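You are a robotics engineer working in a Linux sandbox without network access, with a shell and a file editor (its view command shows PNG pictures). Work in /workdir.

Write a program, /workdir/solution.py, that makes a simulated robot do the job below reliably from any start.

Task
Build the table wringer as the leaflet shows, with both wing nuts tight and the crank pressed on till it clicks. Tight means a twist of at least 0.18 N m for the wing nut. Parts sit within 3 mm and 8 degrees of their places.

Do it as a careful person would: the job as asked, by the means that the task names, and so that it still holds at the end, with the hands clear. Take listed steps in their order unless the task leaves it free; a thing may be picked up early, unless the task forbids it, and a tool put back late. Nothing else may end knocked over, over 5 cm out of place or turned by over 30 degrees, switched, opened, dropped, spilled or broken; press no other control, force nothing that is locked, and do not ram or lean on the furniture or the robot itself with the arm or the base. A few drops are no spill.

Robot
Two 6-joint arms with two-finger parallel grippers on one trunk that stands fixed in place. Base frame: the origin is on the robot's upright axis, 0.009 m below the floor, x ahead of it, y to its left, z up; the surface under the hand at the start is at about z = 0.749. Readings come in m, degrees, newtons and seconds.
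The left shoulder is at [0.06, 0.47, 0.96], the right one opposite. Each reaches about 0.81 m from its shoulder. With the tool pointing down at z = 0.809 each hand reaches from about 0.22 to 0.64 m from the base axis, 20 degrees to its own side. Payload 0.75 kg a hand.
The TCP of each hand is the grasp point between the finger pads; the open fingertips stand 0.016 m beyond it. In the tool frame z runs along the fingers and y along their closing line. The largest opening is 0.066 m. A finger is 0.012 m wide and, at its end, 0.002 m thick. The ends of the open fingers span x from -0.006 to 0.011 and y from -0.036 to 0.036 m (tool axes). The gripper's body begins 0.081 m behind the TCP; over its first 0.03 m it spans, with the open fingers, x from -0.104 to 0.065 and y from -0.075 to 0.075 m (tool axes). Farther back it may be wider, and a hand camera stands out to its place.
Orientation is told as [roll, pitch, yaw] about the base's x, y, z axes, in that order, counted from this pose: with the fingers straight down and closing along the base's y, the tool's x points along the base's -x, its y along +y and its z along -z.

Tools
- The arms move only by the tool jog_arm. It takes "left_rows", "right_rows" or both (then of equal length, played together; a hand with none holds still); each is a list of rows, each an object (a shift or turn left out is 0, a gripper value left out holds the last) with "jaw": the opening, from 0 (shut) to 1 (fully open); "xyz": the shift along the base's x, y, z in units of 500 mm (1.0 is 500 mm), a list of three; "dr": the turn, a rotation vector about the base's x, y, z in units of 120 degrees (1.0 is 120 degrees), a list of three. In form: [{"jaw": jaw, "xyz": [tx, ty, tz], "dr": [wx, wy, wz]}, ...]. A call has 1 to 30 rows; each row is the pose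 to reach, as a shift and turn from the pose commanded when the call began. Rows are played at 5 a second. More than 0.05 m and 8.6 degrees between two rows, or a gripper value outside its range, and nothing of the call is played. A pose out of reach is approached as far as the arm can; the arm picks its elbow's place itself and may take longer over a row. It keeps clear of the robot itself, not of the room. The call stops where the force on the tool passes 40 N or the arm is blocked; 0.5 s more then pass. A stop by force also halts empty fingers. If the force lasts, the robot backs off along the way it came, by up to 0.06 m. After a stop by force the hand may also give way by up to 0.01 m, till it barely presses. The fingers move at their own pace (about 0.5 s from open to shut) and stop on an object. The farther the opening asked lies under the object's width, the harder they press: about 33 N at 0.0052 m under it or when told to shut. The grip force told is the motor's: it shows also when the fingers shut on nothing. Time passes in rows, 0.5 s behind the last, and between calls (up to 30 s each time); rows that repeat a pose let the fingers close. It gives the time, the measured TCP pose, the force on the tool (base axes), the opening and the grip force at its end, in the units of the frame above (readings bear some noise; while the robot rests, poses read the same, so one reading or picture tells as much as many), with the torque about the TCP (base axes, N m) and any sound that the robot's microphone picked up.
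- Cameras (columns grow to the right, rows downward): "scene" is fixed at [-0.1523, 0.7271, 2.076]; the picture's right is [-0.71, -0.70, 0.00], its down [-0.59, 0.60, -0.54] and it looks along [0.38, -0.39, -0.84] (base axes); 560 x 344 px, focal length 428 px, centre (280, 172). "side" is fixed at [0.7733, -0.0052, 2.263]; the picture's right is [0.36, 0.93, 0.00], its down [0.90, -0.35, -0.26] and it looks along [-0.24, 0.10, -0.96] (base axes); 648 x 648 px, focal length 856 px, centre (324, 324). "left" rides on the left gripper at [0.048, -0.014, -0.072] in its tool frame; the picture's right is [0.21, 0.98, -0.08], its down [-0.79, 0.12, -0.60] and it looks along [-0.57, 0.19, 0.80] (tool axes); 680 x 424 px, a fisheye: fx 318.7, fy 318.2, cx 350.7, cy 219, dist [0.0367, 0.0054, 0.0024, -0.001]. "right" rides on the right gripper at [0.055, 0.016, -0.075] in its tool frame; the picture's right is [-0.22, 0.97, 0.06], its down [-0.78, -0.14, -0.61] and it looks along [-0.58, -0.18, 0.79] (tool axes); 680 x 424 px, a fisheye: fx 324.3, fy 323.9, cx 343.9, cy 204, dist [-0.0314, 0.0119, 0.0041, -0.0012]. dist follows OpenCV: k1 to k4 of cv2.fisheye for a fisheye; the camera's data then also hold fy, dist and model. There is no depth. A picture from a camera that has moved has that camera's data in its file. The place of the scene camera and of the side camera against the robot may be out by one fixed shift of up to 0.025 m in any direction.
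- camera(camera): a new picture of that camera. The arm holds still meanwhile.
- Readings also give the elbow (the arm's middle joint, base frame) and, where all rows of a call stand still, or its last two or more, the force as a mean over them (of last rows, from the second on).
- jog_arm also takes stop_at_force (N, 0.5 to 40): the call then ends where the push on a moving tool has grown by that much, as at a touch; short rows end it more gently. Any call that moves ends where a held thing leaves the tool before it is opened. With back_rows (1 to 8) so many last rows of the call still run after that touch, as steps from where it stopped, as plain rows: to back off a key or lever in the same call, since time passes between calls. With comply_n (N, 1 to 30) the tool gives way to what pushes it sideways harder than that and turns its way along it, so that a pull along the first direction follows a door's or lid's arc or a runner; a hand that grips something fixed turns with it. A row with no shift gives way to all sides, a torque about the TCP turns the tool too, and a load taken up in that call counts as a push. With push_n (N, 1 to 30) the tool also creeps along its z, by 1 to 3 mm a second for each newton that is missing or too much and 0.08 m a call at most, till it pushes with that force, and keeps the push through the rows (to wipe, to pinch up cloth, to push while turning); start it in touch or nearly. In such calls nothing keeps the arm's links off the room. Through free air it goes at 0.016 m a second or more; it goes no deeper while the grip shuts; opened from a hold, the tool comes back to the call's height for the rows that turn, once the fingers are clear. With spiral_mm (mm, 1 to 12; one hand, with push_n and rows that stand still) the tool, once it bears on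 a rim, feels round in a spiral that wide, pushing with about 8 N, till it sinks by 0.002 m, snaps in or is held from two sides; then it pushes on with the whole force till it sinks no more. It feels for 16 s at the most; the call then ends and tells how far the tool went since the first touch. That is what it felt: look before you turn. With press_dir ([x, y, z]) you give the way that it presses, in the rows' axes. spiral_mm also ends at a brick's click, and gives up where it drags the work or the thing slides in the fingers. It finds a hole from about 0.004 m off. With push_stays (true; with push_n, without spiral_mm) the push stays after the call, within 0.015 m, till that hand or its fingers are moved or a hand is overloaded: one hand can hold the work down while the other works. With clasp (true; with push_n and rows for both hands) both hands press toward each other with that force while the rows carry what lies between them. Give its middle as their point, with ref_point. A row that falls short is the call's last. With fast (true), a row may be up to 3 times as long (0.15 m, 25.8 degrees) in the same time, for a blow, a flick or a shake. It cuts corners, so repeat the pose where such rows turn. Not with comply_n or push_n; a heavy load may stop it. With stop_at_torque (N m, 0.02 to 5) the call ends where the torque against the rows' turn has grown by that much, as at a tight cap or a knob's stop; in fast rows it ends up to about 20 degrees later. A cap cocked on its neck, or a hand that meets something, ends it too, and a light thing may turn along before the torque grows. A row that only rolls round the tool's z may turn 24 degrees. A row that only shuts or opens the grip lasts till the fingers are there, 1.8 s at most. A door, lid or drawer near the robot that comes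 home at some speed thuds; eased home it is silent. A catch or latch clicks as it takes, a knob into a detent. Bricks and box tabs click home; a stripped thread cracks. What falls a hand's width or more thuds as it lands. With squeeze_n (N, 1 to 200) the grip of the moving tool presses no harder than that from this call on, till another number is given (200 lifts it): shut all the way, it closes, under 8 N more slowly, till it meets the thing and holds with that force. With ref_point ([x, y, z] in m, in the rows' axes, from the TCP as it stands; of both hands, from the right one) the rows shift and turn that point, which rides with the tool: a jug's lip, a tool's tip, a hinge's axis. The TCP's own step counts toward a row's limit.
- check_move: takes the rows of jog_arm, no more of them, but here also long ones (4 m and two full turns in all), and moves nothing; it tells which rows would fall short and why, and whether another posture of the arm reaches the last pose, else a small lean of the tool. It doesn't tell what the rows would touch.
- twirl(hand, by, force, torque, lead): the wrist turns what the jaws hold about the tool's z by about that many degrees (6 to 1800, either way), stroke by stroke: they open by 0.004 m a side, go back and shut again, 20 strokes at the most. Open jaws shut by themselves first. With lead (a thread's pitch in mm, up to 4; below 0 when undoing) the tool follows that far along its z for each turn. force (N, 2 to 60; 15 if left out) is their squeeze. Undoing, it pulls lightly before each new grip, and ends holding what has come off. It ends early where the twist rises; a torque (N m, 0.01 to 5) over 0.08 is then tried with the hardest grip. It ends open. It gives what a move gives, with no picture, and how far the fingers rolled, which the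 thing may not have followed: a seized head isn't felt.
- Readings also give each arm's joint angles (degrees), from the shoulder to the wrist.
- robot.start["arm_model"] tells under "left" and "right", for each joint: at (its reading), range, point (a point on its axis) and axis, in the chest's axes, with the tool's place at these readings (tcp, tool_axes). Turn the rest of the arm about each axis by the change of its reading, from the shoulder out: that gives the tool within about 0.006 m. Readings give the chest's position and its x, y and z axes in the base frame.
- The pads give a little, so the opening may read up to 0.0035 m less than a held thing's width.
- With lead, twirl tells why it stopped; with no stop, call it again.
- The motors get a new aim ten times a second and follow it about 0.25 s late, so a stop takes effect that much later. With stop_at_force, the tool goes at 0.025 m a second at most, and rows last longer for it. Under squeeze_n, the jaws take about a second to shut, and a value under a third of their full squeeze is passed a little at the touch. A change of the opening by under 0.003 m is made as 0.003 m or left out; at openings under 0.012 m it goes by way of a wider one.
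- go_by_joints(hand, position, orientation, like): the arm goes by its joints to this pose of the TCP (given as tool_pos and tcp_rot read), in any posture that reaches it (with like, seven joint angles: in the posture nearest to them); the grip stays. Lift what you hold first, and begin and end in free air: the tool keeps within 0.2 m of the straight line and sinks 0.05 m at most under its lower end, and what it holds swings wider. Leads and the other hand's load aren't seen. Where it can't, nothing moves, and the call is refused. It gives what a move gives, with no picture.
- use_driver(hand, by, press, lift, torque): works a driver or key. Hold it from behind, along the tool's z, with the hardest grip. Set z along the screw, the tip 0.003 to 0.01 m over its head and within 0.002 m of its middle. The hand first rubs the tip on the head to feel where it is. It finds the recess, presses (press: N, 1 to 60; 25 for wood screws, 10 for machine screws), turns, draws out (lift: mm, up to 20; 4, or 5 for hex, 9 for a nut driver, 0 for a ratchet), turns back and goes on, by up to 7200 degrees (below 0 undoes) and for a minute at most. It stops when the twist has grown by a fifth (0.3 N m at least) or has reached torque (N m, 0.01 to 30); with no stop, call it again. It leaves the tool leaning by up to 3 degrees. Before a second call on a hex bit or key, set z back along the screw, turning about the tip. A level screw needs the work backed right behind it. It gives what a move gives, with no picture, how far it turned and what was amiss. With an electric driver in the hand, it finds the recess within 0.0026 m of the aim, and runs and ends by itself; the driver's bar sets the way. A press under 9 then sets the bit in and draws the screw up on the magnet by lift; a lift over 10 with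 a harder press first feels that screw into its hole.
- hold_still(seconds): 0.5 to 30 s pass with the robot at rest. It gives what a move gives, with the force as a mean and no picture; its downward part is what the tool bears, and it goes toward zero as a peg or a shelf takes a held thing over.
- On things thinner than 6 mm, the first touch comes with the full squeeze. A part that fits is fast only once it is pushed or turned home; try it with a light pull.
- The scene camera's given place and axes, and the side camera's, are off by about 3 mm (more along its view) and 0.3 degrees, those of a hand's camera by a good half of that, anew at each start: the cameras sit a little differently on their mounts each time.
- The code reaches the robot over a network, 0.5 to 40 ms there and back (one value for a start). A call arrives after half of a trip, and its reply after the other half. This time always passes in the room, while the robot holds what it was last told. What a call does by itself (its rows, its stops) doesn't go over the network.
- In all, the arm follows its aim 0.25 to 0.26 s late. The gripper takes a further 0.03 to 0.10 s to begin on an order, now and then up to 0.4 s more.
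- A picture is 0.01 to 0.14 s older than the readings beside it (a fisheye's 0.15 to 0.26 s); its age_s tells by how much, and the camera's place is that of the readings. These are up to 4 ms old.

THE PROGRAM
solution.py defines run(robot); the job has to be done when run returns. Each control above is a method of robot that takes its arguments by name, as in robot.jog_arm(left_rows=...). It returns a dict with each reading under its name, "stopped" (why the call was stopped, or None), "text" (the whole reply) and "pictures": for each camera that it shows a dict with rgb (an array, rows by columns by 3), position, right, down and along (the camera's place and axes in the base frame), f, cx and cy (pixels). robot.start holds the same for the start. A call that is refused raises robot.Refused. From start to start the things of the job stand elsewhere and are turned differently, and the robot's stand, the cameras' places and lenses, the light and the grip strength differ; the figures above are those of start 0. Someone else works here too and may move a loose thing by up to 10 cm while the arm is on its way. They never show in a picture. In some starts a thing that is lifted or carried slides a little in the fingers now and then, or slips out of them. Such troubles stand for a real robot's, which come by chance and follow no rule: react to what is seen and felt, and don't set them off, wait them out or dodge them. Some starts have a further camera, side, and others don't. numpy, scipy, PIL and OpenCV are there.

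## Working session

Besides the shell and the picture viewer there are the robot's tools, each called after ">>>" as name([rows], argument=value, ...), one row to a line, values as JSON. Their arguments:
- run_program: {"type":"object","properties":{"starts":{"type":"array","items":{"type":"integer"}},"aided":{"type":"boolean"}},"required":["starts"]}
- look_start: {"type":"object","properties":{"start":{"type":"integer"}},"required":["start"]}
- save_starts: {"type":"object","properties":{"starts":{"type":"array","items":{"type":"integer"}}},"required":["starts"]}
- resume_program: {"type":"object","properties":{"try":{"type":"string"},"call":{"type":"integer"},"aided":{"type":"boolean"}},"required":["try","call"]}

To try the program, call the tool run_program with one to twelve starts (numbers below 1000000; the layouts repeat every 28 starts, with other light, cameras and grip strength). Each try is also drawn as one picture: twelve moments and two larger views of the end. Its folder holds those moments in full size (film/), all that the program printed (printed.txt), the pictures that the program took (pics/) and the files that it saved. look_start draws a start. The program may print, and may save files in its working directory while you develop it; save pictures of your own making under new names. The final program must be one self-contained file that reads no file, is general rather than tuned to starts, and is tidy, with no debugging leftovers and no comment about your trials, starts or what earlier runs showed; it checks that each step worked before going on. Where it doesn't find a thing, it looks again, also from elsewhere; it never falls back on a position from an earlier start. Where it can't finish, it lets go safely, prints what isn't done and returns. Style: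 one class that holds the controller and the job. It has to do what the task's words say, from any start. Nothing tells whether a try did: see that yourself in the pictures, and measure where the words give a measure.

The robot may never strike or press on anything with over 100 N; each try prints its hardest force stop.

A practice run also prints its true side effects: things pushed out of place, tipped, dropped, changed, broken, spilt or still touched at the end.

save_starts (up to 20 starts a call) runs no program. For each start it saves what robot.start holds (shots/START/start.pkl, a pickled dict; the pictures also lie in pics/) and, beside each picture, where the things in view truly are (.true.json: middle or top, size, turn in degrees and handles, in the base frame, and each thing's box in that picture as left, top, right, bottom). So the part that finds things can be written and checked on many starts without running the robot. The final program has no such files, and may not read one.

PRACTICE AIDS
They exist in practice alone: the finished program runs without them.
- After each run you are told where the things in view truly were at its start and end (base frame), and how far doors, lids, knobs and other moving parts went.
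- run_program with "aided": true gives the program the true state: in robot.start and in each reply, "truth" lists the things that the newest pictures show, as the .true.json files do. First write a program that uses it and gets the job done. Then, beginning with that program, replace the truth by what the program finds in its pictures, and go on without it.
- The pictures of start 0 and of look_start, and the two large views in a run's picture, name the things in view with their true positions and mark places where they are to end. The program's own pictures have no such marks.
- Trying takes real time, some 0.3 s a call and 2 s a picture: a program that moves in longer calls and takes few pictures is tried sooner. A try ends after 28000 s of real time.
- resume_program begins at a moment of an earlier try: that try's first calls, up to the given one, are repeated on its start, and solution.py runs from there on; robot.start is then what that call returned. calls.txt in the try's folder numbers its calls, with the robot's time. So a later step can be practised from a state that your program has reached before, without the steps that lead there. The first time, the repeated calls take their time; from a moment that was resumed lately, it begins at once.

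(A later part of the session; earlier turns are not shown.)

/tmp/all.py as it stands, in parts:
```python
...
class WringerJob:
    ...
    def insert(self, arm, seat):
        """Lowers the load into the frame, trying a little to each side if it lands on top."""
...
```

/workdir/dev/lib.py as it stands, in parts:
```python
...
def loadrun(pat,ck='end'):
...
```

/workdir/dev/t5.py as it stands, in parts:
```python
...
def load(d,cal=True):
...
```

>>> run_program(starts=[7,10,15,28,33,35,37,2,12,16], aided=true)

```text
start 7: the program ran to its end; ended at 1185 s after 714 calls; force stops 0; side effects: none; picture: runs/054_start7/film.png
truly, at the start (base frame, m): green wringer frame middle [0.493, 0.04, 0.829], turned 76.0 degrees; white drip pan middle [0.461, 0.312, 0.741], turned -5.0 degrees; wooden bearing block middle [0.554, -0.193, 0.742], turned -88.0 degrees; wooden bearing block middle [0.613, -0.34, 0.742], turned 148.0 degrees; brass pressure block middle [0.623, 0.118, 0.754], turned 114.0 degrees; brass pressure block middle [0.472, -0.398, 0.754], turned 109.0 degrees; red rubber buffer middle [0.29, -0.162, 0.742], turned -115.0 degrees; red rubber buffer middle [0.332, -0.279, 0.742], turned -126.0 degrees; cream drive roller middle [0.354, 0.014, 0.757], turned -4.0 degrees; grey top roller middle [0.288, 0.03, 0.757], turned 176.0 degrees; green top bar middle [0.535, 0.562, 0.739], turned 96.0 degrees; wing nut middle [0.283, 0.272, 0.739], turned -143.0 degrees; wing nut middle [0.387, 0.213, 0.739], turned -38.0 degrees; green wringer crank middle [0.458, -0.237, 0.745], turned -18.0 degrees; wooden roller rest middle [0.323, 0.028, 0.746], turned -94.0 degrees
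truly, at the end (base frame, m): green wringer frame middle [0.493, 0.373, 0.829], turned 72.0 degrees; white drip pan middle [0.493, 0.372, 0.749], turned -108.0 degrees; wooden bearing block middle [0.453, 0.254, 0.798], turned 72.0 degrees; wooden bearing block middle [0.531, 0.493, 0.798], turned -108.0 degrees; brass pressure block middle [0.532, 0.493, 0.869], turned 72.0 degrees; brass pressure block middle [0.454, 0.253, 0.869], turned -108.0 degrees; red rubber buffer middle [0.454, 0.252, 0.89], turned -163.0 degrees; red rubber buffer middle [0.532, 0.493, 0.891], turned 158.0 degrees; cream drive roller middle [0.496, 0.384, 0.809], turned 162.0 degrees; grey top roller middle [0.493, 0.373, 0.846], turned 162.0 degrees; green top bar middle [0.493, 0.374, 0.908], turned 72.0 degrees; wing nut middle [0.457, 0.622, 0.742], turned 10.0 degrees; wing nut middle [0.513, 0.499, 0.928], turned -25.0 degrees; green wringer crank middle [0.458, -0.237, 0.745], turned -18.0 degrees

start 10: the program ran to its end; ended at 298 s after 164 calls; force stops 0; side effects: none; picture: runs/054_start10/film.png
truly, at the start (base frame, m): green wringer frame middle [0.577, -0.001, 0.845], turned 36.0 degrees; white drip pan middle [0.521, 0.204, 0.75], turned -179.0 degrees; wooden bearing block middle [0.346, -0.427, 0.751], turned -63.0 degrees; wooden bearing block middle [0.396, 0.27, 0.751], turned 146.0 degrees; brass pressure block middle [0.31, -0.304, 0.764], turned 104.0 degrees; brass pressure block middle [0.244, -0.319, 0.764], turned -160.0 degrees; red rubber buffer middle [0.417, -0.296, 0.75], turned 87.0 degrees; red rubber buffer middle [0.435, -0.225, 0.75], turned -26.0 degrees; cream drive roller middle [0.35, -0.08, 0.767],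 turned -16.0 degrees; grey top roller middle [0.284, -0.048, 0.767], turned -16.0 degrees; green top bar middle [0.512, 0.348, 0.748], turned -16.0 degrees; wing nut middle [0.328, 0.239, 0.748], turned 172.0 degrees; wing nut middle [0.593, -0.385, 0.748], turned 84.0 degrees; green wringer crank middle [0.472, -0.362, 0.754], turned -21.0 degrees; wooden roller rest middle [0.32, -0.059, 0.755], turned -106.0 degrees
truly, at the end (base frame, m): green wringer frame middle [0.564, 0.017, 0.845], turned 27.0 degrees; white drip pan middle [0.619, 0.534, 0.75], turned -49.0 degrees; wooden bearing block middle [0.346, -0.427, 0.751], turned -63.0 degrees; wooden bearing block middle [0.358, 0.151, 0.751], turned -33.0 degrees; brass pressure block middle [0.31, -0.304, 0.764], turned 104.0 degrees; brass pressure block middle [0.244, -0.319, 0.764], turned -160.0 degrees; red rubber buffer middle [0.417, -0.296, 0.75], turned 87.0 degrees; red rubber buffer middle [0.435, -0.225, 0.75], turned -26.0 degrees; cream drive roller middle [0.35, -0.08, 0.767], turned -16.0 degrees; grey top roller middle [0.284, -0.048, 0.767], turned -16.0 degrees; green top bar middle [0.284, 0.279, 0.748], turned -91.0 degrees; wing nut middle [0.328, 0.239, 0.748], turned 172.0 degrees; wing nut middle [0.593, -0.385, 0.748], turned 84.0 degrees; green wringer crank middle [0.472, -0.362, 0.754], turned -21.0 degrees

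start 15: the program ran to its end; ended at 1677 s after 963 calls; force stops 1, the hardest at 40 N; side effects: none; picture: runs/054_start15/film.png
truly, at the start (base frame, m): green wringer frame middle [0.571, 0.009, 0.829], turned 97.0 degrees; white drip pan middle [0.519, 0.283, 0.741], turned 8.0 degrees; wooden bearing block middle [0.553, -0.34, 0.742], turned -78.0 degrees; wooden bearing block middle [0.361, 0.182, 0.742], turned 5.0 degrees; brass pressure block middle [0.662, -0.197, 0.754], turned 13.0 degrees; brass pressure block middle [0.397, -0.45, 0.754], turned 40.0 degrees; red rubber buffer middle [0.523, -0.455, 0.742], turned -174.0 degrees; red rubber buffer middle [0.357, -0.391, 0.742], turned 94.0 degrees; cream drive roller middle [0.438, -0.096, 0.757], turned 3.0 degrees; grey top roller middle [0.37, -0.088, 0.757], turned -177.0 degrees; green top bar middle [0.517, 0.491, 0.739], turned 150.0 degrees; wing nut middle [0.464, -0.331, 0.74], turned 178.0 degrees; wing nut middle [0.346, 0.319, 0.74], turned 46.0 degrees; green wringer crank middle [0.628, -0.305, 0.745], turned -6.0 degrees; wooden roller rest middle [0.405, -0.087, 0.746], turned -87.0 degrees
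truly, at the end (base frame, m): green wringer frame middle [0.429, 0.37, 0.829], turned 51.0 degrees; white drip pan middle [0.431, 0.371, 0.749], turned 51.0 degrees; wooden bearing block middle [0.349, 0.273, 0.798], turned 51.0 degrees; wooden bearing block middle [0.508, 0.468, 0.798], turned 51.0 degrees; brass pressure block middle [0.35, 0.274, 0.869], turned 51.0 degrees; brass pressure block middle [0.508, 0.468, 0.869], turned 51.0 degrees; red rubber buffer middle [0.508, 0.469, 0.89], turned 70.0 degrees; red rubber buffer middle [0.349, 0.274, 0.89], turned -67.0 degrees; cream drive roller middle [0.435, 0.378, 0.809], turned -39.0 degrees; grey top roller middle [0.429, 0.37, 0.846], turned -39.0 degrees; green top bar middle [0.43, 0.371, 0.907], turned 50.0 degrees; wing nut middle [0.459, 0.692, 0.74], turned 111.0 degrees; wing nut middle [0.493, 0.48, 0.923], turned 109.0 degrees; green wringer crank middle [0.628, -0.305, 0.745], turned -6.0 degrees

start 28: the program ran to its end; ended at 1062 s after 619 calls; force stops 0; side effects: none; picture: runs/054_start28/film.png
truly, at the start (base frame, m): green wringer frame middle [0.581, 0.189, 0.851], turned 168.0 degrees; white drip pan middle [0.541, 0.429, 0.758], turned 36.0 degrees; wooden bearing block middle [0.248, -0.233, 0.759], turned 80.0 degrees; wooden bearing block middle [0.466, -0.202, 0.759], turned 179.0 degrees; brass pressure block middle [0.308, -0.094, 0.772], turned -63.0 degrees; brass pressure block middle [0.36, -0.154, 0.772], turned 34.0 degrees; red rubber buffer middle [0.314, 0.35, 0.758], turned 101.0 degrees; red rubber buffer middle [0.427, -0.075, 0.758], turned 125.0 degrees; cream drive roller middle [0.346, 0.115, 0.775], turned -11.0 degrees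; grey top roller middle [0.275, 0.13, 0.775], turned 178.0 degrees; green top bar middle [0.425, 0.601, 0.756], turned 13.0 degrees; wing nut middle [0.33, -0.216, 0.756], turned -71.0 degrees; wing nut middle [0.413, 0.302, 0.756], turned 124.0 degrees; green wringer crank middle [0.591, -0.187, 0.762], turned -12.0 degrees; wooden roller rest middle [0.312, 0.128, 0.763], turned -92.0 degrees
truly, at the end (base frame, m): green wringer frame middle [0.442, 0.359, 0.851], turned 128.0 degrees; white drip pan middle [0.442, 0.361, 0.766], turned -52.0 degrees; wooden bearing block middle [0.36, 0.465, 0.818], turned 128.0 degrees; wooden bearing block middle [0.525, 0.252, 0.818], turned 128.0 degrees; brass pressure block middle [0.524, 0.253, 0.894], turned -52.0 degrees; brass pressure block middle [0.36, 0.465, 0.894], turned -52.0 degrees; red rubber buffer middle [0.523, 0.253, 0.917], turned 70.0 degrees; red rubber buffer middle [0.359, 0.465, 0.917], turned 99.0 degrees; cream drive roller middle [0.434, 0.368, 0.83], turned -142.0 degrees; grey top roller middle [0.442, 0.36, 0.869], turned -142.0 degrees; green top bar middle [0.44, 0.359, 0.935], turned 128.0 degrees; wing nut middle [0.343, 0.452, 0.958], turned 147.0 degrees; wing nut middle [0.489, 0.52, 0.759], turned 127.0 degrees; green wringer crank middle [0.591, -0.187, 0.762], turned -12.0 degrees

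start 33: the program ran to its end; ended at 1816 s after 1066 calls; force stops 0; side effects: none; picture: runs/054_start33/film.png
truly, at the start (base frame, m): green wringer frame middle [0.535, 0.222, 0.844], turned -68.0 degrees; white drip pan middle [0.33, 0.407, 0.756], turned -55.0 degrees; wooden bearing block middle [0.564, -0.049, 0.757], turned -104.0 degrees; wooden bearing block middle [0.29, -0.293, 0.757], turned 32.0 degrees; brass pressure block middle [0.389, -0.166, 0.769], turned 34.0 degrees; brass pressure block middle [0.4, 0.099, 0.769], turned -149.0 degrees; red rubber buffer middle [0.4, 0.013, 0.757], turned 76.0 degrees; red rubber buffer middle [0.504, -0.054, 0.757], turned 81.0 degrees; cream drive roller middle [0.342, 0.102, 0.772], turned -1.0 degrees; grey top roller middle [0.275, 0.115, 0.772], turned 179.0 degrees; green top bar middle [0.576, 0.475, 0.754], turned -157.0 degrees; wing nut middle [0.214, 0.372, 0.754], turned -25.0 degrees; wing nut middle [0.432, 0.166, 0.754], turned 162.0 degrees; green wringer crank middle [0.469, -0.209, 0.76], turned 6.0 degrees; wooden roller rest middle [0.31, 0.114, 0.761], turned -91.0 degrees; wringer leaflet middle [0.75, -0.201, 0.889], turned -86.0 degrees
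truly, at the end (base frame, m): green wringer frame middle [0.438, 0.467, 0.844], turned -85.0 degrees; white drip pan middle [0.44, 0.466, 0.763], turned -85.0 degrees; wooden bearing block middle [0.45, 0.342, 0.813], turned -85.0 degrees; wooden bearing block middle [0.428, 0.592, 0.813], turned 95.0 degrees; brass pressure block middle [0.428, 0.592, 0.884], turned 95.0 degrees; brass pressure block middle [0.45, 0.342, 0.884], turned -85.0 degrees; red rubber buffer middle [0.451, 0.342, 0.905], turned 125.0 degrees; cream drive roller middle [0.44, 0.456, 0.824], turned 5.0 degrees; grey top roller middle [0.438, 0.468, 0.861], turned -175.0 degrees; green top bar middle [0.439, 0.468, 0.922], turned -85.0 degrees; wing nut middle [0.426, 0.204, 0.757], turned -52.0 degrees; wing nut middle [0.469, 0.344, 0.941], turned -57.0 degrees; green wringer crank middle [0.469, -0.209, 0.76], turned 6.0 degrees

start 35: the program ran to its end; ended at 1220 s after 729 calls; force stops 3, the hardest at 43 N; side effects: none; picture: runs/054_start35/film.png
truly, at the start (base frame, m): green wringer frame middle [0.493, 0.04, 0.829], turned 76.0 degrees; white drip pan middle [0.461, 0.312, 0.741], turned -5.0 degrees; wooden bearing block middle [0.554, -0.193, 0.742], turned -88.0 degrees; wooden bearing block middle [0.613, -0.34, 0.742], turned 148.0 degrees; brass pressure block middle [0.623, 0.118, 0.754], turned 114.0 degrees; brass pressure block middle [0.471, -0.398, 0.754], turned 109.0 degrees; red rubber buffer middle [0.29, -0.162, 0.742], turned -115.0 degrees; red rubber buffer middle [0.332, -0.279, 0.742], turned -126.0 degrees; cream drive roller middle [0.354, 0.014, 0.757], turned -4.0 degrees; grey top roller middle [0.288, 0.03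, 0.757], turned 176.0 degrees; green top bar middle [0.535, 0.562, 0.739], turned 96.0 degrees; wing nut middle [0.283, 0.271, 0.739], turned -143.0 degrees; wing nut middle [0.387, 0.212, 0.739], turned -38.0 degrees; green wringer crank middle [0.458, -0.238, 0.745], turned -18.0 degrees; wooden roller rest middle [0.323, 0.028, 0.746], turned -94.0 degrees
truly, at the end (base frame, m): green wringer frame middle [0.492, 0.37, 0.829], turned 72.0 degrees; white drip pan middle [0.494, 0.371, 0.749], turned 72.0 degrees; wooden bearing block middle [0.453, 0.25, 0.798], turned 72.0 degrees; wooden bearing block middle [0.532, 0.49, 0.798], turned -108.0 degrees; brass pressure block middle [0.532, 0.49, 0.869], turned 72.0 degrees; brass pressure block middle [0.453, 0.25, 0.869], turned 72.0 degrees; red rubber buffer middle [0.533, 0.49, 0.891], turned 77.0 degrees; red rubber buffer middle [0.454, 0.25, 0.891], turned -13.0 degrees; cream drive roller middle [0.495, 0.381, 0.809], turned 162.0 degrees; grey top roller middle [0.492, 0.371, 0.846], turned -18.0 degrees; green top bar middle [0.493, 0.371, 0.907], turned 71.0 degrees; wing nut middle [0.541, 0.513, 0.74], turned -45.0 degrees; wing nut middle [0.513, 0.496, 0.924], turned -144.0 degrees; green wringer crank middle [0.458, -0.238, 0.745], turned -18.0 degrees

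start 37: the program ran to its end; ended at 452 s after 252 calls; force stops 0; side effects: none; picture: runs/054_start37/film.png
truly, at the start (base frame, m): green wringer frame middle [0.53, -0.019, 0.858], turned -72.0 degrees; white drip pan middle [0.511, 0.291, 0.758], turned 62.0 degrees; wooden bearing block middle [0.292, -0.316, 0.759], turned 88.0 degrees; wooden bearing block middle [0.339, 0.52, 0.759], turned -94.0 degrees; brass pressure block middle [0.322, -0.403, 0.773], turned -134.0 degrees; brass pressure block middle [0.626, -0.267, 0.773], turned -107.0 degrees; red rubber buffer middle [0.231, 0.563, 0.758], turned -106.0 degrees; red rubber buffer middle [0.306, -0.167, 0.758], turned 141.0 degrees; cream drive roller middle [0.369, 0.101, 0.776], turned 5.0 degrees; grey top roller middle [0.292, 0.108, 0.776], turned -175.0 degrees; green top bar middle [0.458, 0.445, 0.756], turned 15.0 degrees; wing nut middle [0.306, -0.109, 0.756], turned -177.0 degrees; wing nut middle [0.34, -0.202, 0.756], turned -73.0 degrees; green wringer crank middle [0.487, -0.282, 0.762], turned 11.0 degrees; wooden roller rest middle [0.331, 0.111, 0.763], turned -85.0 degrees
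truly, at the end (base frame, m): green wringer frame middle [0.525, 0.406, 0.858], turned -87.0 degrees; white drip pan middle [0.268, 0.422, 0.758], turned -87.0 degrees; wooden bearing block middle [0.292, -0.316, 0.759], turned 88.0 degrees; wooden bearing block middle [0.339, 0.52, 0.759], turned -94.0 degrees; brass pressure block middle [0.322, -0.403, 0.773], turned -134.0 degrees; brass pressure block middle [0.626, -0.267, 0.773], turned -107.0 degrees; red rubber buffer middle [0.231, 0.563, 0.758], turned -106.0 degrees; red rubber buffer middle [0.306, -0.167, 0.758], turned 141.0 degrees; cream drive roller middle [0.369, 0.101, 0.776], turned 5.0 degrees; grey top roller middle [0.292, 0.108, 0.776], turned -175.0 degrees; green top bar middle [0.326, 0.711, 0.756], turned -171.0 degrees; wing nut middle [0.306, -0.109, 0.756], turned -177.0 degrees; wing nut middle [0.34, -0.202, 0.756], turned -73.0 degrees; green wringer crank middle [0.487, -0.282, 0.762], turned 11.0 degrees

start 2: the program did not end by itself; ended at 81 s after 50 calls; force stops 0; side effects: none; picture: runs/054_start2/film.png
truly, at the start (base frame, m): green wringer frame middle [0.457, -0.109, 0.829], turned -76.0 degrees; white drip pan middle [0.577, 0.219, 0.74], turned 19.0 degrees; wooden bearing block middle [0.412, 0.203, 0.741], turned 35.0 degrees; wooden bearing block middle [0.418, -0.541, 0.741], turned 124.0 degrees; brass pressure block middle [0.27, -0.29, 0.753], turned 78.0 degrees; brass pressure block middle [0.28, -0.431, 0.753], turned -32.0 degrees; red rubber buffer middle [0.221, -0.329, 0.741], turned 53.0 degrees; red rubber buffer middle [0.262, -0.345, 0.741], turned 42.0 degrees; cream drive roller middle [0.309, -0.088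, 0.756], turned -1.0 degrees; grey top roller middle [0.242, -0.076, 0.756], turned 179.0 degrees; green top bar middle [0.433, 0.426, 0.738], turned 8.0 degrees; wing nut middle [0.196, -0.398, 0.739], turned 93.0 degrees; wing nut middle [0.329, 0.353, 0.739], turned -30.0 degrees; green wringer crank middle [0.44, -0.409, 0.744], turned 16.0 degrees; wooden roller rest middle [0.277, -0.076, 0.745], turned -91.0 degrees; wringer leaflet middle [0.712, -0.369, 0.871], turned -90.0 degrees
truly, at the end (base frame, m): green wringer frame middle [0.457, -0.109, 0.829], turned -76.0 degrees; white drip pan middle [0.577, 0.219, 0.74], turned 19.0 degrees; wooden bearing block middle [0.412, 0.203, 0.741], turned 35.0 degrees; wooden bearing block middle [0.418, -0.541, 0.741], turned 124.0 degrees; brass pressure block middle [0.27, -0.29, 0.753], turned 78.0 degrees; brass pressure block middle [0.28, -0.431, 0.753], turned -32.0 degrees; red rubber buffer middle [0.221, -0.329, 0.741], turned 53.0 degrees; red rubber buffer middle [0.262, -0.345, 0.741], turned 42.0 degrees; cream drive roller middle [0.309, -0.088, 0.756], turned -1.0 degrees; grey top roller middle [0.242, -0.076, 0.756], turned 179.0 degrees; green top bar middle [0.433, 0.426, 0.738], turned 8.0 degrees; wing nut middle [0.196, -0.398, 0.739], turned 93.0 degrees; wing nut middle [0.329, 0.353, 0.739], turned -30.0 degrees; green wringer crank middle [0.44, -0.409, 0.744], turned 16.0 degrees; wringer leaflet middle [0.712, -0.369, 0.871], turned -90.0 degrees

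start 12: the program ran to its end; ended at 310 s after 201 calls; force stops 0; side effects: none; picture: runs/054_start12/film.png
truly, at the start (base frame, m): green wringer frame middle [0.567, 0.266, 0.835], turned 93.0 degrees; white drip pan middle [0.636, 0.558, 0.741], turned 8.0 degrees; wooden bearing block middle [0.507, 0.494, 0.742], turned -73.0 degrees; wooden bearing block middle [0.485, -0.263, 0.742], turned -140.0 degrees; brass pressure block middle [0.36, -0.167, 0.755], turned -86.0 degrees; brass pressure block middle [0.706, 0.198, 0.755], turned 116.0 degrees; red rubber buffer middle [0.577, 0.085, 0.742], turned 102.0 degrees; red rubber buffer middle [0.579, 0.775, 0.742], turned 168.0 degrees; cream drive roller middle [0.441, 0.27, 0.758], turned 3.0 degrees; grey top roller middle [0.369, 0.278, 0.758], turned -177.0 degrees; green top bar middle [0.632, 0.677, 0.739], turned 20.0 degrees; wing nut middle [0.578, -0.191, 0.74], turned 93.0 degrees; wing nut middle [0.395, -0.027, 0.74], turned 16.0 degrees; green wringer crank middle [0.49, -0.017, 0.745], turned 18.0 degrees; wooden roller rest middle [0.406, 0.28, 0.746], turned -87.0 degrees
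truly, at the end (base frame, m): green wringer frame middle [0.512, 0.513, 0.835], turned 87.0 degrees; white drip pan middle [0.489, 0.902, 0.741], turned -23.0 degrees; wooden bearing block middle [0.359, 0.062, 0.742], turned -9.0 degrees; wooden bearing block middle [0.485, -0.263, 0.742], turned -140.0 degrees; brass pressure block middle [0.36, -0.167, 0.755], turned -86.0 degrees; brass pressure block middle [0.706, 0.198, 0.755], turned 116.0 degrees; red rubber buffer middle [0.577, 0.085, 0.742], turned 102.0 degrees; red rubber buffer middle [0.415, 0.833, 0.742], turned 104.0 degrees; cream drive roller middle [0.434, 0.272, 0.758], turned 7.0 degrees; grey top roller middle [0.361, 0.276, 0.758], turned -173.0 degrees; green top bar middle [0.385, 0.628, 0.739], turned 96.0 degrees; wing nut middle [0.578, -0.191, 0.74], turned 93.0 degrees; wing nut middle [0.395, -0.027, 0.74], turned 16.0 degrees; green wringer crank middle [0.49, -0.017, 0.745], turned 18.0 degrees; wooden roller rest middle [0.398, 0.28, 0.746], turned -83.0 degrees

start 16: the program ran to its end; ended at 99 s after 56 calls; force stops 0; side effects: none; picture: runs/054_start16/film.png
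truly, at the start (base frame, m): green wringer frame middle [0.579, -0.034, 0.855], turned -99.0 degrees; white drip pan middle [0.471, 0.206, 0.756], turned 9.0 degrees; wooden bearing block middle [0.323, -0.422, 0.757], turned 145.0 degrees; wooden bearing block middle [0.255, -0.254, 0.757], turned -84.0 degrees; brass pressure block middle [0.449, -0.015, 0.771], turned -107.0 degrees; brass pressure block middle [0.299, -0.343, 0.771], turned -110.0 degrees; red rubber buffer middle [0.331, -0.287, 0.757], turned -130.0 degrees; red rubber buffer middle [0.494, -0.253, 0.757], turned 18.0 degrees; cream drive roller middle [0.371, -0.045, 0.774], turned -16.0 degrees; grey top roller middle [0.301, -0.011, 0.774], turned 164.0 degrees; green top bar middle [0.56, 0.37, 0.754], turned -11.0 degrees; wing nut middle [0.603, 0.445, 0.754], turned -100.0 degrees; wing nut middle [0.341, 0.321, 0.754], turned -65.0 degrees; green wringer crank middle [0.449, -0.362, 0.76], turned -2.0 degrees; wooden roller rest middle [0.339, -0.022, 0.762], turned -106.0 degrees
truly, at the end (base frame, m): green wringer frame middle [0.579, -0.034, 0.855], turned -99.0 degrees; white drip pan middle [0.471, 0.206, 0.756], turned 9.0 degrees; wooden bearing block middle [0.323, -0.422, 0.757], turned 145.0 degrees; wooden bearing block middle [0.255, -0.254, 0.757], turned -84.0 degrees; brass pressure block middle [0.449, -0.015, 0.771], turned -107.0 degrees; brass pressure block middle [0.299, -0.343, 0.771], turned -110.0 degrees; red rubber buffer middle [0.331, -0.287, 0.757], turned -130.0 degrees; red rubber buffer middle [0.494, -0.253, 0.757], turned 18.0 degrees; cream drive roller middle [0.371, -0.045, 0.774], turned -16.0 degrees; grey top roller middle [0.301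, -0.011, 0.774], turned 164.0 degrees; green top bar middle [0.56, 0.37, 0.754], turned -11.0 degrees; wing nut middle [0.603, 0.445, 0.754], turned -100.0 degrees; wing nut middle [0.341, 0.321, 0.754], turned -65.0 degrees; green wringer crank middle [0.449, -0.362, 0.76], turned -2.0 degrees; wooden roller rest middle [0.339, -0.022, 0.762], turned -106.0 degrees
```

```bash
cd /workdir; dev/sb 054
```

```text
== 054_start10
; 46 <plac>; 105 STOP the held thing left the t; 116 the frame is not where it was(+11); Stopped at placing the frame: the frame is not where it was; 164 <end>
== 054_start12
; 47 <plac>; 144 STOP the held thing left the t; 149 the frame is not where it was; 151 <meas>; 154 the frame is not where it was(+11); Stopped at measuring the frame: the frame is not where it was; 201 <end>
== 054_start15
; 268 <bear-1>; 271 it has moved(+7); 465 <bras-1>; 468 it is not where it was; 599 <wing1>; 625 the fingers missed its boss; 692 it is nowhere to be seen; 742 it has slipped in the fingers; 765 STOP the force on the tool pas; 777 it is not held as it should be; 836 STOP the held thing left the t; 836 thud; 837 it is not held as it should be; 957 STOP the held thing left the t; 957 thud; 958 it is not held as it should be; Stopped at wing nut: it is not held as it should be; 963 <end>
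== 054_start16
; 56 <plac>;  File "solution.py", line 2638, in run;  File "solution.py", line 2643, in main;  File "solution.py", line 2550, in build;  File "solution.py", line 2493, in persist;  File "solution.py", line 2509, in draw_frame_near;  File "solution.py", line 2002, in next_pulls;  File "solution.py", line 1103, in middle;  File "solution.py", line 58, in apply; TypeError: 'NoneType' object is not subscriptable; 56 <end>
== 054_start2
; 0 <find>
== 054_start28
; 163 <pan1>; 167 it is not where it was; 470 <wing1>; 470 no hand can get at it(+1); 484 STOP the held thing left the t; 484 thud; 484 the arm was stopped on its way; 533 STOP the held thing left the t; 535 it is not held as it should be; 538 no hand can get at it(+1); 605 it is not held as it should be; 614 it has moved; 616 no hand can get at it; Stopped at wing nut: no hand can get at it; 619 <end>
== 054_start33
; 160 <bear1>; 178 it has moved(+1); 222 <bear-1>; 225 it is not where it was; 331 <bras-1>; 350 it is not where it was(+2); 508 it has moved(+1); 516 it is not where it was; 543 it has moved(+2); 647 <wing1>; 716 STOP the held thing left the t; 716 the fingers missed its boss; 782 it is nowhere to be seen; 800 it is not where it was; 868 it is nowhere to be seen; 879 STOP the held thing left the t; 879 the arm was stopped on its way; 931 it is not held as it should be; 997 it is nowhere to be seen(+1); Stopped at wing nut: it is nowhere to be seen; 1066 <end>
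== 054_start35
; 51 <plac>; 71 it is not where it was; 509 <wing1>; 511 it has moved; 577 the fingers missed its boss; 637 it is not held as it should be; 687 STOP the force on the tool pas(+2); 703 it is not held as it should be; 708 thud; 720 no hand can get at it(+3); Stopped at wing nut: no hand can get at it; 729 <end>
== 054_start37
; 80 <plac>; 200 STOP the arm was blocked; the ; 203 STOP the held thing left the t; 208 the frame is not where it was(+10); Stopped at placing the frame: the frame is not where it was; 252 <end>
== 054_start7
; 434 <bar1>; 477 it does not go in; 514 <wing1>; 516 it has moved; 571 the fingers missed its boss; 573 no hand can get at it(+1); 639 it is nowhere to be seen; 703 it has slipped in the fingers; 709 no hand can get at it(+1); Stopped at wing nut: no hand can get at it; 714 <end>
```

```bash
cd /workdir && tail -5 runs/054_start2/printed.txt; tail -3 runs/054_start2/calls.txt; cat runs/054_start2/out.txt | tail; grep -h "checkpoint plac\|checkpoint end" runs/054_*/out.txt; dev/lo 054_start7 514 580 | cut -c1-150
```

```text
48 76.2 s camera
49 81.0 s jog_arm
50 81.3 s camera
   0    0 == checkpoint find cpu 0
  46   74 == checkpoint plac cpu 58
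 164  298 == checkpoint end cpu 95
  47   75 == checkpoint plac cpu 22
 201  310 == checkpoint end cpu 72
  68  128 == checkpoint plac cpu 65
 963 1677 == checkpoint end cpu 207
  56   99 == checkpoint plac cpu 64
  56   99 == checkpoint end cpu 65
  47   84 == checkpoint plac cpu 25
 619 1062 == checkpoint end cpu 152
  66  117 == checkpoint plac cpu 68
1066 1816 == checkpoint end cpu 333
  51   85 == checkpoint plac cpu 60
 729 1220 == checkpoint end cpu 144
  80  162 == checkpoint plac cpu 74
 252  452 == checkpoint end cpu 103
  50   89 == checkpoint plac cpu 58
 714 1186 == checkpoint end cpu 161
 0 0 == checkpoint find cpu 0
 514 816 frame frame s51 w44 n146 [-1 -0.6 -1.3 0.1 0 0.5] 
 514 816 seated bar s67 w59 n185 [2.1 -0.2 -0.8 -0.3 0.5 -1 ] 
 514 816 SEAT bar [1.3 -0.1 0.4 0.5 0.4 -0.2] [1.3 -0.6 0.7] tilt 0 yaw 71.0 z [0.901, 0.914]
 514 816 == checkpoint wing1 cpu 109
 514 816 LEG wing left cost 21.4 at [394.3 211.1 741.4] tilt 40 [330.7 409.4 742.2]
 516 820 lying wing s37 w32 n82 [-16.6 23.9 -0.1 -3.3 2.5 58.6] 
 516 820 SETBACK it has moved
 518 823 LEG wing left cost 1.3 at [371.1 227.9 741.4] tilt 30 odd
 520 826 lying wing s33 w34 n55 [-1.6 0.4 0.3 4.1 -2.3 0 ] 
 522 828 lying wing s37 w35 n71 [0.5 0.6 0.1 -3 -0.7 0.2] 
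 524 832 grasp wing [-0.6 0.2 1 0.1 -0.1 -0.4] 
 530 846 down wing [2.9 -0.6 0.1 0 -0.9 -0.1] 
 532 849 LEG wing left cost 8.2 at [336.1 417.7 741.4] tilt 30 [447.7 694.5 736.4]
 534 853 lying wing s37 w33 n56 [15.5 -7.3 -0.9 2.2 -0.7 10 ] 
 536 855 lying wing s38 w32 n60 [-0.3 -0.6 -0.2 -1.3 -1.4 -0.1] 
 537 857 grasp wing [0.5 0.8 0.6 0.3 0 -0.1] 
 540 861 load wing s60 w62 n59 [-1.4 0.2 -0.1 0.2 -3.4 0.7] dw -1.5
 542 864 load wing s43 w40 n60 [0.1 -0.1 -0.2 0.4 0.7 0.2] dw -1.5
 544 868 down wing [0.6 0.8 0 0.3 -0.2 0 ] 
 546 870 LEG wing left cost 0.0 at [447.7 694.5 744 ] tilt 0 seat
 548 875 lying wing s36 w35 n95 [0.2 -2.4 0.2 0.2 1.8 1 ] 
 550 877 lying wing s37 w35 n112 [-0.5 0.9 0.6 1 2.6 -0.1] 
 551 879 grasp wing [0.2 -0.1 0.9 0.1 -0.2 0 ] 
 554 882 load wing s49 w46 n91 [0.6 -0.1 -1 -1.3 -0.6 0.5] dw -1.5
 557 891 load wing s49 w47 n90 [0.4 -0.1 -0.6 -1 -1 0.1] dw -1.5
 557 891 frame frame s53 w54 n295 [-0.8 0.6 0.3 -0.1 0.2 -0.1] 
 557 891 lineup wing [-3.5 1.1 13.9 0.8 1 0 ] 
 559 893 load wing s48 w48 n87 [0 0 -0.1 -0.5 0 -0.1] dw -1.5
 559 893 frame frame s59 w59 n248 [-0.5 0.5 0 -0.2 0.2 -0.1] 
 559 893 lineup wing [0.7 0.2 0.1 0.2 0.1 0 ] 
 560 896 lower 3 wing [-0.7 -2.3 4.8 -0.5 -0.2 -0.3] 
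 563 903 load wing s49 w50 n88 [-0.1 0 1.6 0.1 0.9 -1.1] dw -1.5
 563 903 frame frame s43 w30 n201 [-1.9 -0.8 0.9 -0.2 0.3 0.4] 
 563 903 pulltest 2.6 wing [1 -0.1 -4.2 -0.2 -1.3 0 ] 
 568 911 frame frame s51 w42 n214 [-0.5 1.4 -1.3 -0.1 0.5 0 ] 
 568 911 nut wing s40 w39 n109 [-3.3 -0.9 -2.3 0 0 0.3] 
 571 918 boss w2.4 wing [-0.6 -2.9 13.1 -0.3 -0.2 0.3] 
 571 918 SETBACK the fingers missed its boss
 573 920 SETBACK no hand can get at it
 575 924 SETBACK no hand can get at it
Stopped at wing nut: no hand can get at it Not done: wing nut, wing nut, crank
```

```bash
cd /workdir && cat dev/tv.py | head -30; cat > dev/nz <<'E'
#!/usr/bin/env python3
# nz RUN from to : true nut poses over seat, when they change
import sys,pickle,numpy as np
sys.path.insert(0,'/workdir/dev')
from lib import *
class U(pickle.Unpickler):
    def find_class(s,m,n): return Record if n in('Record','SimpleNamespace') else super().find_class(m,n)
V,S=U(open('/workdir/runs/%s/views.pkl'%sys.argv[1],'rb')).load(); a,b=map(int,sys.argv[2:4]); nm=sys.argv[4] if len(sys.argv)>4 else 'nut'; last=[]; bar=None
for n,T in S:
    for o in T:
        if 'top bar' in o['name']: bar=o['foot_top_z'][1]
    if not a<=n<=b: continue
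    for o in T:
        if nm in o['name']:
            k=(tuple(o['centre']),o['yaw'],o['tilt'])
            if k not in last: print(n,(np.array(o['centre'])*1e3).astype(int),'yaw',o['yaw'],'tilt',o['tilt'],'foot %.0f'%((o['foot_top_z'][0]-bar)*1e3)); last.append(k)
E
chmod +x dev/nz; dev/nz 054_start7 557 580; dev/lo 054_start35 560 640 | cut -c1-130 | grep -v "frame frame\|lying"; dev/nz 054_start35 560 640
```

```text
# tv.py RUN n1 n2 .. : held part by vision vs truth, in the frame's axes
from lib import *
from p1 import TN
WringerJob.trace=lambda *a:None
J,V,seen=loadrun(sys.argv[1]); S=dict(seen); np.set_printoptions(precision=1)
N=sys.argv[2:]
if not N[0].isdigit(): N=[l.split()[0] for l in open(J.dir+'/out.txt') if 'lineup '+N[0].strip('.') in l][:int(N[1])]
for n in map(int,N):
    v=dev(J,[v for v in V if v.n==n][0])
    for t,(_,p) in zip(J.things,v.things): t.pose=p
    a=J.arms[v.hand]; a.tool=biased(a.name,a.bias,v.joints); a.hold=v.hold; a.load=min((t for t in J.named(v.load) if t.pose is not None),key=lambda t:norm((t.pose-a.tool@a.hold)[:3,3]))
    try: J.see_load(a,v); b=J.see_frame(v)
    except Setback: continue
    f=[o for m,x in seen if m<=n for o in x if 'frame' in o['name']][-1]; F=shift(*f['centre'][:2],f['foot_top_z'][0])@rz(heading(J.frame.pose[:3,0]))
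    B=np.array([o['centre'] for m,x in seen for o in x if ('bearing' in o['name'] or 'brass' in o['name'])]); B=apply(inv(F),B); B=B[(abs(B[:,1])<.008)&(abs(abs(B[:,0])-.135*J.scale)<.004)&(B[:,2]>.05)&(B[:,2]<.16*J.scale)]
    if len(B): F=F@rz(np.degrees(np.mean([(B[m,1]/B[m,0]).mean() for m in (B[:,0]>0,B[:,0]<0) if m.any()])))
    c=apply(inv(b),middle(a.load)); O=[o for o in S[n] if [w for k,w in TN.items() if k in o['name']][:1]==[v.load]]
    if not O: continue
    o=min(O,key=lambda o:norm(apply(inv(F),np.array(o['centre']))-c))
    e=apply(inv(F),np.array(o['centre']))-c
    print(n,v.load[:4],'tool',(inv(a.tool)@b)[:3,:3]@e*1e3,'hold',(a.hold@shift(*a.load.kind.form.centre))[:3,3]*1e3,'err',e*1e3,'tilt',o['tilt'],'%.0f'%angle(a.load.pose[:3,2],[0,0,1])); continue
    print(n,'est',c*1e3,'true-est',(apply(inv(F),np.array(o['centre']))-c)*1e3,'tilt',o['tilt'],'%.0f'%angle(a.load.pose[:3,2],[0,0,1]),'yaw',o['yaw'],'%.0f'%heading(a.load.pose[:3,0]),'fr',f['yaw'],'%.1f'%heading(J.frame.pose[:3,0]),[(apply(inv(F),np.array(o['centre']))*1e3) for o in S[n] if 'cream' in o['name'] and v.load=='crank'])
557 [283 272 739] yaw -143.0 tilt 90 foot -181
557 [512 497 953] yaw 158.0 tilt 3 foot 28
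558 [514 501 939] yaw 158.0 tilt 2 foot 14
560 [515 499 930] yaw 158.0 tilt 6 foot 4
561 [514 499 928] yaw -152.0 tilt 0 foot 5
562 [513 499 929] yaw -152.0 tilt 0 foot 5
563 [512 499 929] yaw -152.0 tilt 0 foot 5
564 [513 499 928] yaw -152.0 tilt 0 foot 5
565 [512 499 928] yaw -152.0 tilt 0 foot 5
571 [513 499 928] yaw -148.0 tilt 0 foot 5
572 [512 499 928] yaw -148.0 tilt 0 foot 5
 0 0 == checkpoint find cpu 0
 560 890 load wing s49 w45 n87 [-1.8 0.2 -2.8 0.1 7.4 -0.2] dw -1.4
 560 890 pulltest 7.0 wing [-4.2 -0.3 8.2 -5.9 -5 0 ] 
 563 900 load wing s52 w50 n92 [0.2 -0.1 -0.4 -0.1 -0.5 0.1] dw -1.4
 563 900 lineup wing [2.3 1.2 14.1 0.8 -0.1 0 ] 
 565 902 load wing s50 w46 n92 [0.1 0 -0.2 0 0.4 -0.1] dw -1.4
 565 902 lineup wing [-1.3 0.4 -0.2 0.3 -0.2 0 ] 
 566 905 lower 3 wing [-0.4 -1.6 5.5 -0.7 -0.1 0.2] 
 569 912 load wing s51 w48 n88 [1.3 -0.1 1.3 0.5 0.7 -0.8] dw -1.4
 569 912 pulltest 3.3 wing [1.7 -0.3 -3.4 -0.5 -0.8 0 ] 
 574 921 nut wing s41 w39 n110 [-3.6 -1.4 -2.3 0 0 -0.4] 
 577 927 boss w0.0 wing [1.3 -0.1 11.3 0.2 -0.1 0.4] 
 577 927 SETBACK the fingers missed its boss
 579 930 LEG wing left cost 13.9 at [278.1 270.9 742.9] tilt 20 [361.4 675.7 743.7]
 585 942 grasp wing [-0.3 -0.8 -0.6 0.1 0.2 0.3] 
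 588 944 load wing s42 w42 n87 [0.7 -0.4 0 -0.7 -2 -0.1] dw -1.4
 591 954 load wing s45 w44 n88 [0 0 -0.6 -0.5 -0.8 0 ] dw -1.4
 593 957 down wing [-1.9 -1.7 -0.7 0.2 0.2 0.1] 
 595 960 LEG wing left cost 8.3 at [359.9 685.4 742.9] tilt 30 [447.7 694.5 737.9]
 601 968 grasp wing [0.2 -0.4 -0.8 -0.1 -0.1 0.2] 
 604 971 load wing s51 w52 n59 [0.1 -0.2 0.6 0.1 -1.8 0.9] dw -1.4
 606 975 load wing s43 w44 n57 [0.4 0 -0.6 0.3 0.7 -0.3] dw -1.4
 608 978 down wing [1.4 -0.2 -1 0.1 -0.5 0.2] 
 610 981 LEG wing left cost 0.0 at [447.7 694.5 745.5] tilt 0 seat
 616 991 grasp wing [-1.2 -1.5 -1.5 0 -0.3 -0.2] 
 619 993 load wing s52 w48 n89 [0.7 -0.3 -0.3 -0.1 -2.4 0 ] dw -1.4
 622 1002 load wing s47 w43 n88 [0.2 -0.1 -0.4 -0.2 -0.7 0.1] dw -1.4
 622 1002 lineup wing [-2.4 0.5 13.6 0.7 0.6 0 ] 
 624 1004 load wing s43 w39 n88 [0.3 -0.1 -0.5 -0.1 0.5 0.3] dw -1.4
 624 1004 lineup wing [-0.5 -0.9 3.2 -0.2 0.8 0 ] 
 625 1008 lower 3 wing [1.5 -4.9 14.3 -1.7 -1.1 0.1] 
 628 1015 load wing s45 w44 n85 [-0.6 0.2 -3 -0.7 -5.5 1.1] dw -1.4
 628 1015 pulltest 9.4 wing [2.6 0.7 15.6 1.9 3.2 0 ] 
 631 1025 load wing s43 w41 n84 [0.1 0.1 -0.4 -0.3 -1.3 0.2] dw -1.4
 631 1025 lineup wing [0 -0.8 14.8 1.6 -0.1 0 ] 
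 634 1028 load wing s43 w42 n83 [0 0 0 0.1 -0.2 0.2] dw -1.4
 634 1028 lineup wing [-0.4 -0.3 1.7 -0.3 -0.2 0 ] 
 635 1032 lower 3 wing [-0.7 -0.9 -2.6 -0.3 0 0.1] 
 637 1039 SETBACK it is not held as it should be
Stopped at wing nut: no hand can get at it Not done: wing nut, wing nut, crank
560 [283 271 739] yaw -143.0 tilt 90 foot -181
560 [511 491 942] yaw -152.0 tilt 8 foot 17
561 [511 496 991] yaw 105.0 tilt 5 foot 66
562 [512 500 952] yaw 158.0 tilt 1 foot 28
564 [512 496 937] yaw 158.0 tilt 1 foot 13
566 [513 496 929] yaw 157.0 tilt 0 foot 5
567 [513 496 928] yaw -153.0 tilt 0 foot 4
578 [513 496 928] yaw -167.0 tilt 0 foot 4
586 [283 272 739] yaw -62.0 tilt 90 foot -181
587 [284 270 782] yaw -79.0 tilt 90 foot -139
588 [284 270 782] yaw -77.0 tilt 90 foot -139
589 [372 666 868] yaw 39.0 tilt 95 foot -56
590 [366 689 765] yaw 59.0 tilt 93 foot -157
591 [366 689 765] yaw 58.0 tilt 93 foot -157
592 [367 689 754] yaw 59.0 tilt 93 foot -168
593 [367 686 740] yaw 69.0 tilt 94 foot -183
594 [366 686 739] yaw 100.0 tilt 90 foot -181
602 [366 685 739] yaw -7.0 tilt 90 foot -181
603 [363 685 782] yaw 23.0 tilt 90 foot -139
604 [363 685 782] yaw 22.0 tilt 90 foot -139
605 [457 699 772] yaw -95.0 tilt 16 foot -154
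607 [459 701 757] yaw -95.0 tilt 16 foot -169
608 [458 700 744] yaw -95.0 tilt 15 foot -181
609 [457 697 742] yaw -95.0 tilt 0 foot -181
617 [455 698 743] yaw -95.0 tilt 1 foot -182
618 [456 698 785] yaw -95.0 tilt 1 foot -139
620 [513 499 989] yaw 150.0 tilt 0 foot 65
621 [512 495 953] yaw 157.0 tilt 1 foot 29
622 [511 495 952] yaw 157.0 tilt 1 foot 28
623 [513 497 941] yaw 156.0 tilt 1 foot 17
625 [515 497 940] yaw 156.0 tilt 10 foot 15
625 [513 496 928] yaw -164.0 tilt 0 foot 4
626 [513 497 940] yaw -154.0 tilt 5 foot 15
626 [513 496 927] yaw -105.0 tilt 0 foot 4
627 [513 499 948] yaw -154.0 tilt 5 foot 23
628 [513 499 949] yaw -154.0 tilt 5 foot 24
629 [510 494 989] yaw 105.0 tilt 6 foot 63
630 [513 497 953] yaw 157.0 tilt 2 foot 28
632 [513 497 940] yaw 157.0 tilt 2 foot 16
633 [512 497 940] yaw 158.0 tilt 2 foot 16
635 [511 497 952] yaw 159.0 tilt 94 foot 20
635 [513 496 927] yaw -110.0 tilt 0 foot 4
636 [511 496 950] yaw -152.0 tilt 94 foot 19
636 [513 496 927] yaw -60.0 tilt 0 foot 3
637 [511 495 954] yaw -151.0 tilt 94 foot 22
637 [513 496 927] yaw -61.0 tilt 0 foot 3
638 [510 495 955] yaw -151.0 tilt 94 foot 23
639 [458 619 792] yaw 12.0 tilt 94 foot -140
640 [464 617 783] yaw 12.0 tilt 94 foot -149
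```

```bash
cd /workdir/dev && cat lib.py | head -40; cat > /tmp/a.py <<'E'
import sys; sys.path.insert(0,'/workdir/dev')
from lib import *
for r in sys.argv[1:]:
    J,V,seen=loadrun(r); f=[o for _,x in seen for o in x if 'frame' in o['name']][-1]; z=f['foot_top_z']
    print(r,'scale %.3f true %.3f table %.1f true %.1f'%(J.scale,(z[1]-z[0])/.206,J.table*1e3,z[0]*1e3),f['size'],[o['size'] for _,x in seen for o in x if 'nut' in o['name']][0])
E
python /tmp/a.py 054_start{7,15,28,33,35} 043_start0; for s in 7 15 33 35; do python tv.py 054_start$s wing 3; done
```

```text
import sys,time,glob,os,re
from util import *
SRC=''.join(open(f).read() for f in sorted(glob.glob('/workdir/src/*.py'))); open('/tmp/all.py','w').write(SRC); exec(compile(SRC,'/tmp/all.py','exec'))
np.set_printoptions(suppress=True,precision=2,linewidth=200)
def tr(L,name):
    out=[]
    for r in L:
        for t in r['truth']:
            if name in t['name'] and not any(norm(np.subtract(t['centre'],u['centre']))<.004 for u in out): out.append(t)
    return out
def tpose(o): return shift(*o['centre'][:2],o['foot_top_z'][0])@rz(o['yaw'])
def draw(v,items,z=2,crop=None,gam=.7,others=()):
    im=zoom((255*(v.rgb[...,::-1]/255.)**gam).astype(np.uint8),z); c=(340*z,212*z)
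    for n,(form,T) in enumerate(items):
        o=edges_in(v,form,T,list(others)+[it for m,it in enumerate(items) if m!=n],1.5)
        for p in o.pixels: cv2.circle(im,tuple(np.round((p+.5)*z-.5).astype(int).tolist()),1 if z>=2 else 0,[(255,0,255),(255,255,0),(0,0,255)][n%3],-1)
        if n==0: c=project(v.lens,apply(inv(v.pose)@T,form.centre))*z
    return cv2.getRectSubPix(im,crop,(float(c[0]),float(c[1]))) if crop else im
def label(im,t): cv2.putText(im,t,(3,14),0,.45,(0,0,0),3); cv2.putText(im,t,(3,14),0,.45,(255,255,255),1); return im
def loadrun(pat,ck='end'):
    d=sorted(glob.glob('/workdir/runs/'+pat))[-1]; J=WringerJob.__new__(WringerJob); J.__dict__.update(pickle.load(open(sorted(glob.glob(d+'/ck_%s*'%ck))[-1],'rb')))
    V,seen=pickle.load(open(d+'/views.pkl','rb')); J.dir=d
    for h in HANDS:
        F=sorted(glob.glob(d+'/pics/*%s*.png'%h),key=lambda f:[int(a) for a in re.findall(r'\d+',os.path.basename(f))]); W=[v for v in V if v.hand==h]
        for v,f in zip(W,F[len(F)-len(W):]): v.file=f
    J.kinds=make_kinds(J.scale); WringerJob.trace=lambda *a:None
    for t in J.things:
        if t.kind.name in STAGES or t is J.frame: t.kind=J.kinds[t.kind.name]
    return J,V,seen
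def dev(J,v):
    if v.rgb is None: v.rgb=np.ascontiguousarray(cv2.imread(v.file)[...,::-1])
    return J.develop(v)
def topview(J,S,st=.003):
    x,y=np.mgrid[.95:.12:-st,1.0:-.75:-st]; im=np.ascontiguousarray((np.exp(mosaic(S,np.dstack([x,y,0*x+J.table]))[0])-8).astype(np.uint8)[...,::-1]); px=lambda p:(round((1.0-p[1])/st),round((.95-p[0])/st))
    cv2.polylines(im,[np.array([px(apply(J.plot,[a*.35,b*.7,0])) for a,b in((1,1),(1,-1),(-1,-1),(-1,1))])],True,(0,0,255),1)
    for t in J.things:
        if t.pose is not None:
            cv2.polylines(im,[cv2.convexHull(np.array([px(p) for p in corners_of(t)]))],True,(255,0,255),1)
            if getattr(t.kind,'small',0): cv2.putText(im,t.kind.name[:2],px(middle(t)+[0,-.025,0]),0,.4,(255,0,0),1)
    return im
054_start7 scale 0.933 true 0.932 table 734.1 true 733.0 [0.29, 0.127, 0.193] [0.013, 0.034, 0.02]
054_start15 scale 0.929 true 0.927 table 735.3 true 733.0 [0.288, 0.127, 0.192] [0.013, 0.033, 0.02]
054_start28 scale 0.993 true 0.995 table 748.8 true 749.0 [0.309, 0.135, 0.205] [0.014, 0.036, 0.021]
054_start33 scale 0.930 true 0.927 table 747.5 true 748.0 [0.289, 0.127, 0.192] [0.013, 0.034, 0.02]
054_start35 scale 0.930 true 0.932 table 735.6 true 733.0 [0.29, 0.127, 0.193] [0.013, 0.034, 0.02]
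043_start0 scale 0.994 true 0.995 table 748.3 true 749.0 [0.309, 0.135, 0.205] [0.014, 0.036, 0.021]
557 wing tool [-0.1 -0.9  2.4] hold [ 2.7 -0.  15.3] err [ 1.  -0.1 -2.4] tilt 3 1
559 wing tool [-0.2 -1.3  2.6] hold [ 2.7 -0.  15.3] err [ 1.4  0.  -2.5] tilt 2 0
694 wing tool [-2.2 -0.7  2.8] hold [ 2.9 -0.4 15.4] err [ 0.9  2.1 -2.9] tilt 0 0
611 wing tool [-0.4 -0.9  4. ] hold [ 2.  -0.5 16.6] err [ 0.7  0.6 -4. ] tilt 0 0
613 wing tool [ 0.  -0.3  3.4] hold [ 2.2 -0.6 16.4] err [ 0.3  0.  -3.4] tilt 0 0
736 wing tool [0.5 0.3 2.3] hold [ 3.  -0.4 14.5] err [-0.1 -0.6 -2.3] tilt 1 1
687 wing tool [-1.7 -1.3  4.4] hold [ 3.1 -0.5 14.8] err [-2.  -0.1 -4.5] tilt 1 0
689 wing tool [-1.9 -0.4  4.2] hold [ 3.2 -0.6 14.6] err [-1.6 -0.9 -4.3] tilt 1 1
922 wing tool [-1.3 -0.9  3.1] hold [ 3.9 -0.1 16. ] err [-1.6 -0.1 -3.1] tilt 1 0
554 wing tool [-1.  -1.6  2.7] hold [ 4.  -0.4 14.9] err [ 1.7  0.8 -2.8] tilt 2 1
556 wing tool [-0.7 -0.8  3.8] hold [ 4.2 -0.4 14.4] err [ 0.8  0.5 -3.8] tilt 2 1
563 wing tool [-1.6 -1.3  3.1] hold [ 2.9 -0.2 11.1] err [ 1.6  1.8 -2.9] tilt 1 1
```

```bash
cd /workdir/dev && for s in 7 15 33 35; do for p in bras buff bar; do python tv.py 054_start$s $p 2 | tail -1; done; done; python tv.py 043_start0 wing 4; python tv.py 054_start28 wing 4
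```

```text
320 bras tool [ 4.1 -1.1  3.8] hold [ 1.9  0.  10. ] err [-1.1  4.2 -3.6] tilt 2 0
447 bar tool [ 4.3 -1.3 -0.5] hold [ 0.9  0.2 11.5] err [4.3 1.2 0.6] tilt 1 1
454 bras tool [0.1 0.1 0.4] hold [ 2.5 -0.   9.9] err [ 0.1  0.1 -0.4] tilt 2 3
538 buff tool [ 0.8  0.6 -0.8] hold [ 0.4  0.2 12.3] err [0.6 0.8 0.8] tilt 0 1
591 bar tool [1.7 0.8 0. ] hold [3.7 0.  9.8] err [ 1.7 -0.8 -0. ] tilt 1 1
323 bras tool [ 1.  -0.1  0.2] hold [ 2.   0.5 11.3] err [ 0.2 -1.  -0.1] tilt 2 0
585 buff tool [-0.6  0.4 -1.5] hold [ 3.5  0.2 14.3] err [-0.4  0.2  1.6] tilt 1 0
639 bar tool [-0.   1.7 -0.1] hold [ 5.4 -0.1 14.4] err [-0.  -1.7  0.1] tilt 1 0
352 bras tool [ 0.1 -1.8  0.4] hold [ 3.7 -0.   8. ] err [-1.7  0.2 -0.4] tilt 1 0
430 buff tool [ 0.4 -0.   0. ] hold [ 1.9 -0.2 14.2] err [-0.   0.4 -0. ] tilt 0 0
489 bar tool [ 2.8  0.2 -0.9] hold [ 1.7  0.2 11.5] err [ 2.8 -0.2  0.9] tilt 0 0
556 wing tool [-3.2  1.   2.3] hold [ 4.1 -0.3 13.4] err [ 3.3  1.6 -1.8] tilt 3 3
559 wing tool [-2.6  1.5  2.6] hold [ 4.  -0.3 13.5] err [ 2.7  2.  -2.1] tilt 5 5
685 wing tool [-2.4  0.3  0.6] hold [ 4.8 -0.2 17.8] err [ 2.4 -0.1 -0.3] tilt 3 3
688 wing tool [-2.8 -0.2  0.2] hold [ 4.8 -0.2 17.8] err [ 2.7 -0.7  0. ] tilt 3 3
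529 wing tool [-2.8  0.9  4. ] hold [ 4.6 -0.6 19.8] err [ 2.3  1.7 -4.1] tilt 7 3
532 wing tool [-3.1  0.5  3.1] hold [ 4.3 -0.6 20.4] err [ 2.6  1.3 -3.3] tilt 6 1
600 wing tool [-2.8  0.9  3. ] hold [ 4.7 -0.4 11.9] err [ 2.3  1.9 -2.9] tilt 1 2
602 wing tool [-3.1  0.9  4.5] hold [ 5.  -0.6 11.2] err [ 2.5  1.9 -4.6] tilt 2 1
```

```bash
cd /workdir && cat dev/tl; dev/tl 054_start7 550 559 563 568
```

```text
#!/usr/bin/env python
import sys,cv2,glob,numpy as np
d=sorted(glob.glob('/workdir/runs/'+sys.argv[1]))[-1]; ims=[]
for n in sys.argv[2:]:
    im=cv2.imread(d+'/v%04d.jpg'%int(n)); cv2.putText(im,n,(10,40),0,1.2,(255,255,255),3); ims.append(im)
c=1 if len(ims)==1 else 2 if len(ims)<=6 else 3
while len(ims)%c: ims.append(ims[0]*0)
im=np.vstack([np.hstack(ims[i:i+c]) for i in range(0,len(ims),c)]); s=min(1,1300/im.shape[1])
cv2.imwrite('/tmp/t.jpg',cv2.resize(im,None,fx=s,fy=s,interpolation=cv2.INTER_AREA),[1,88])
```

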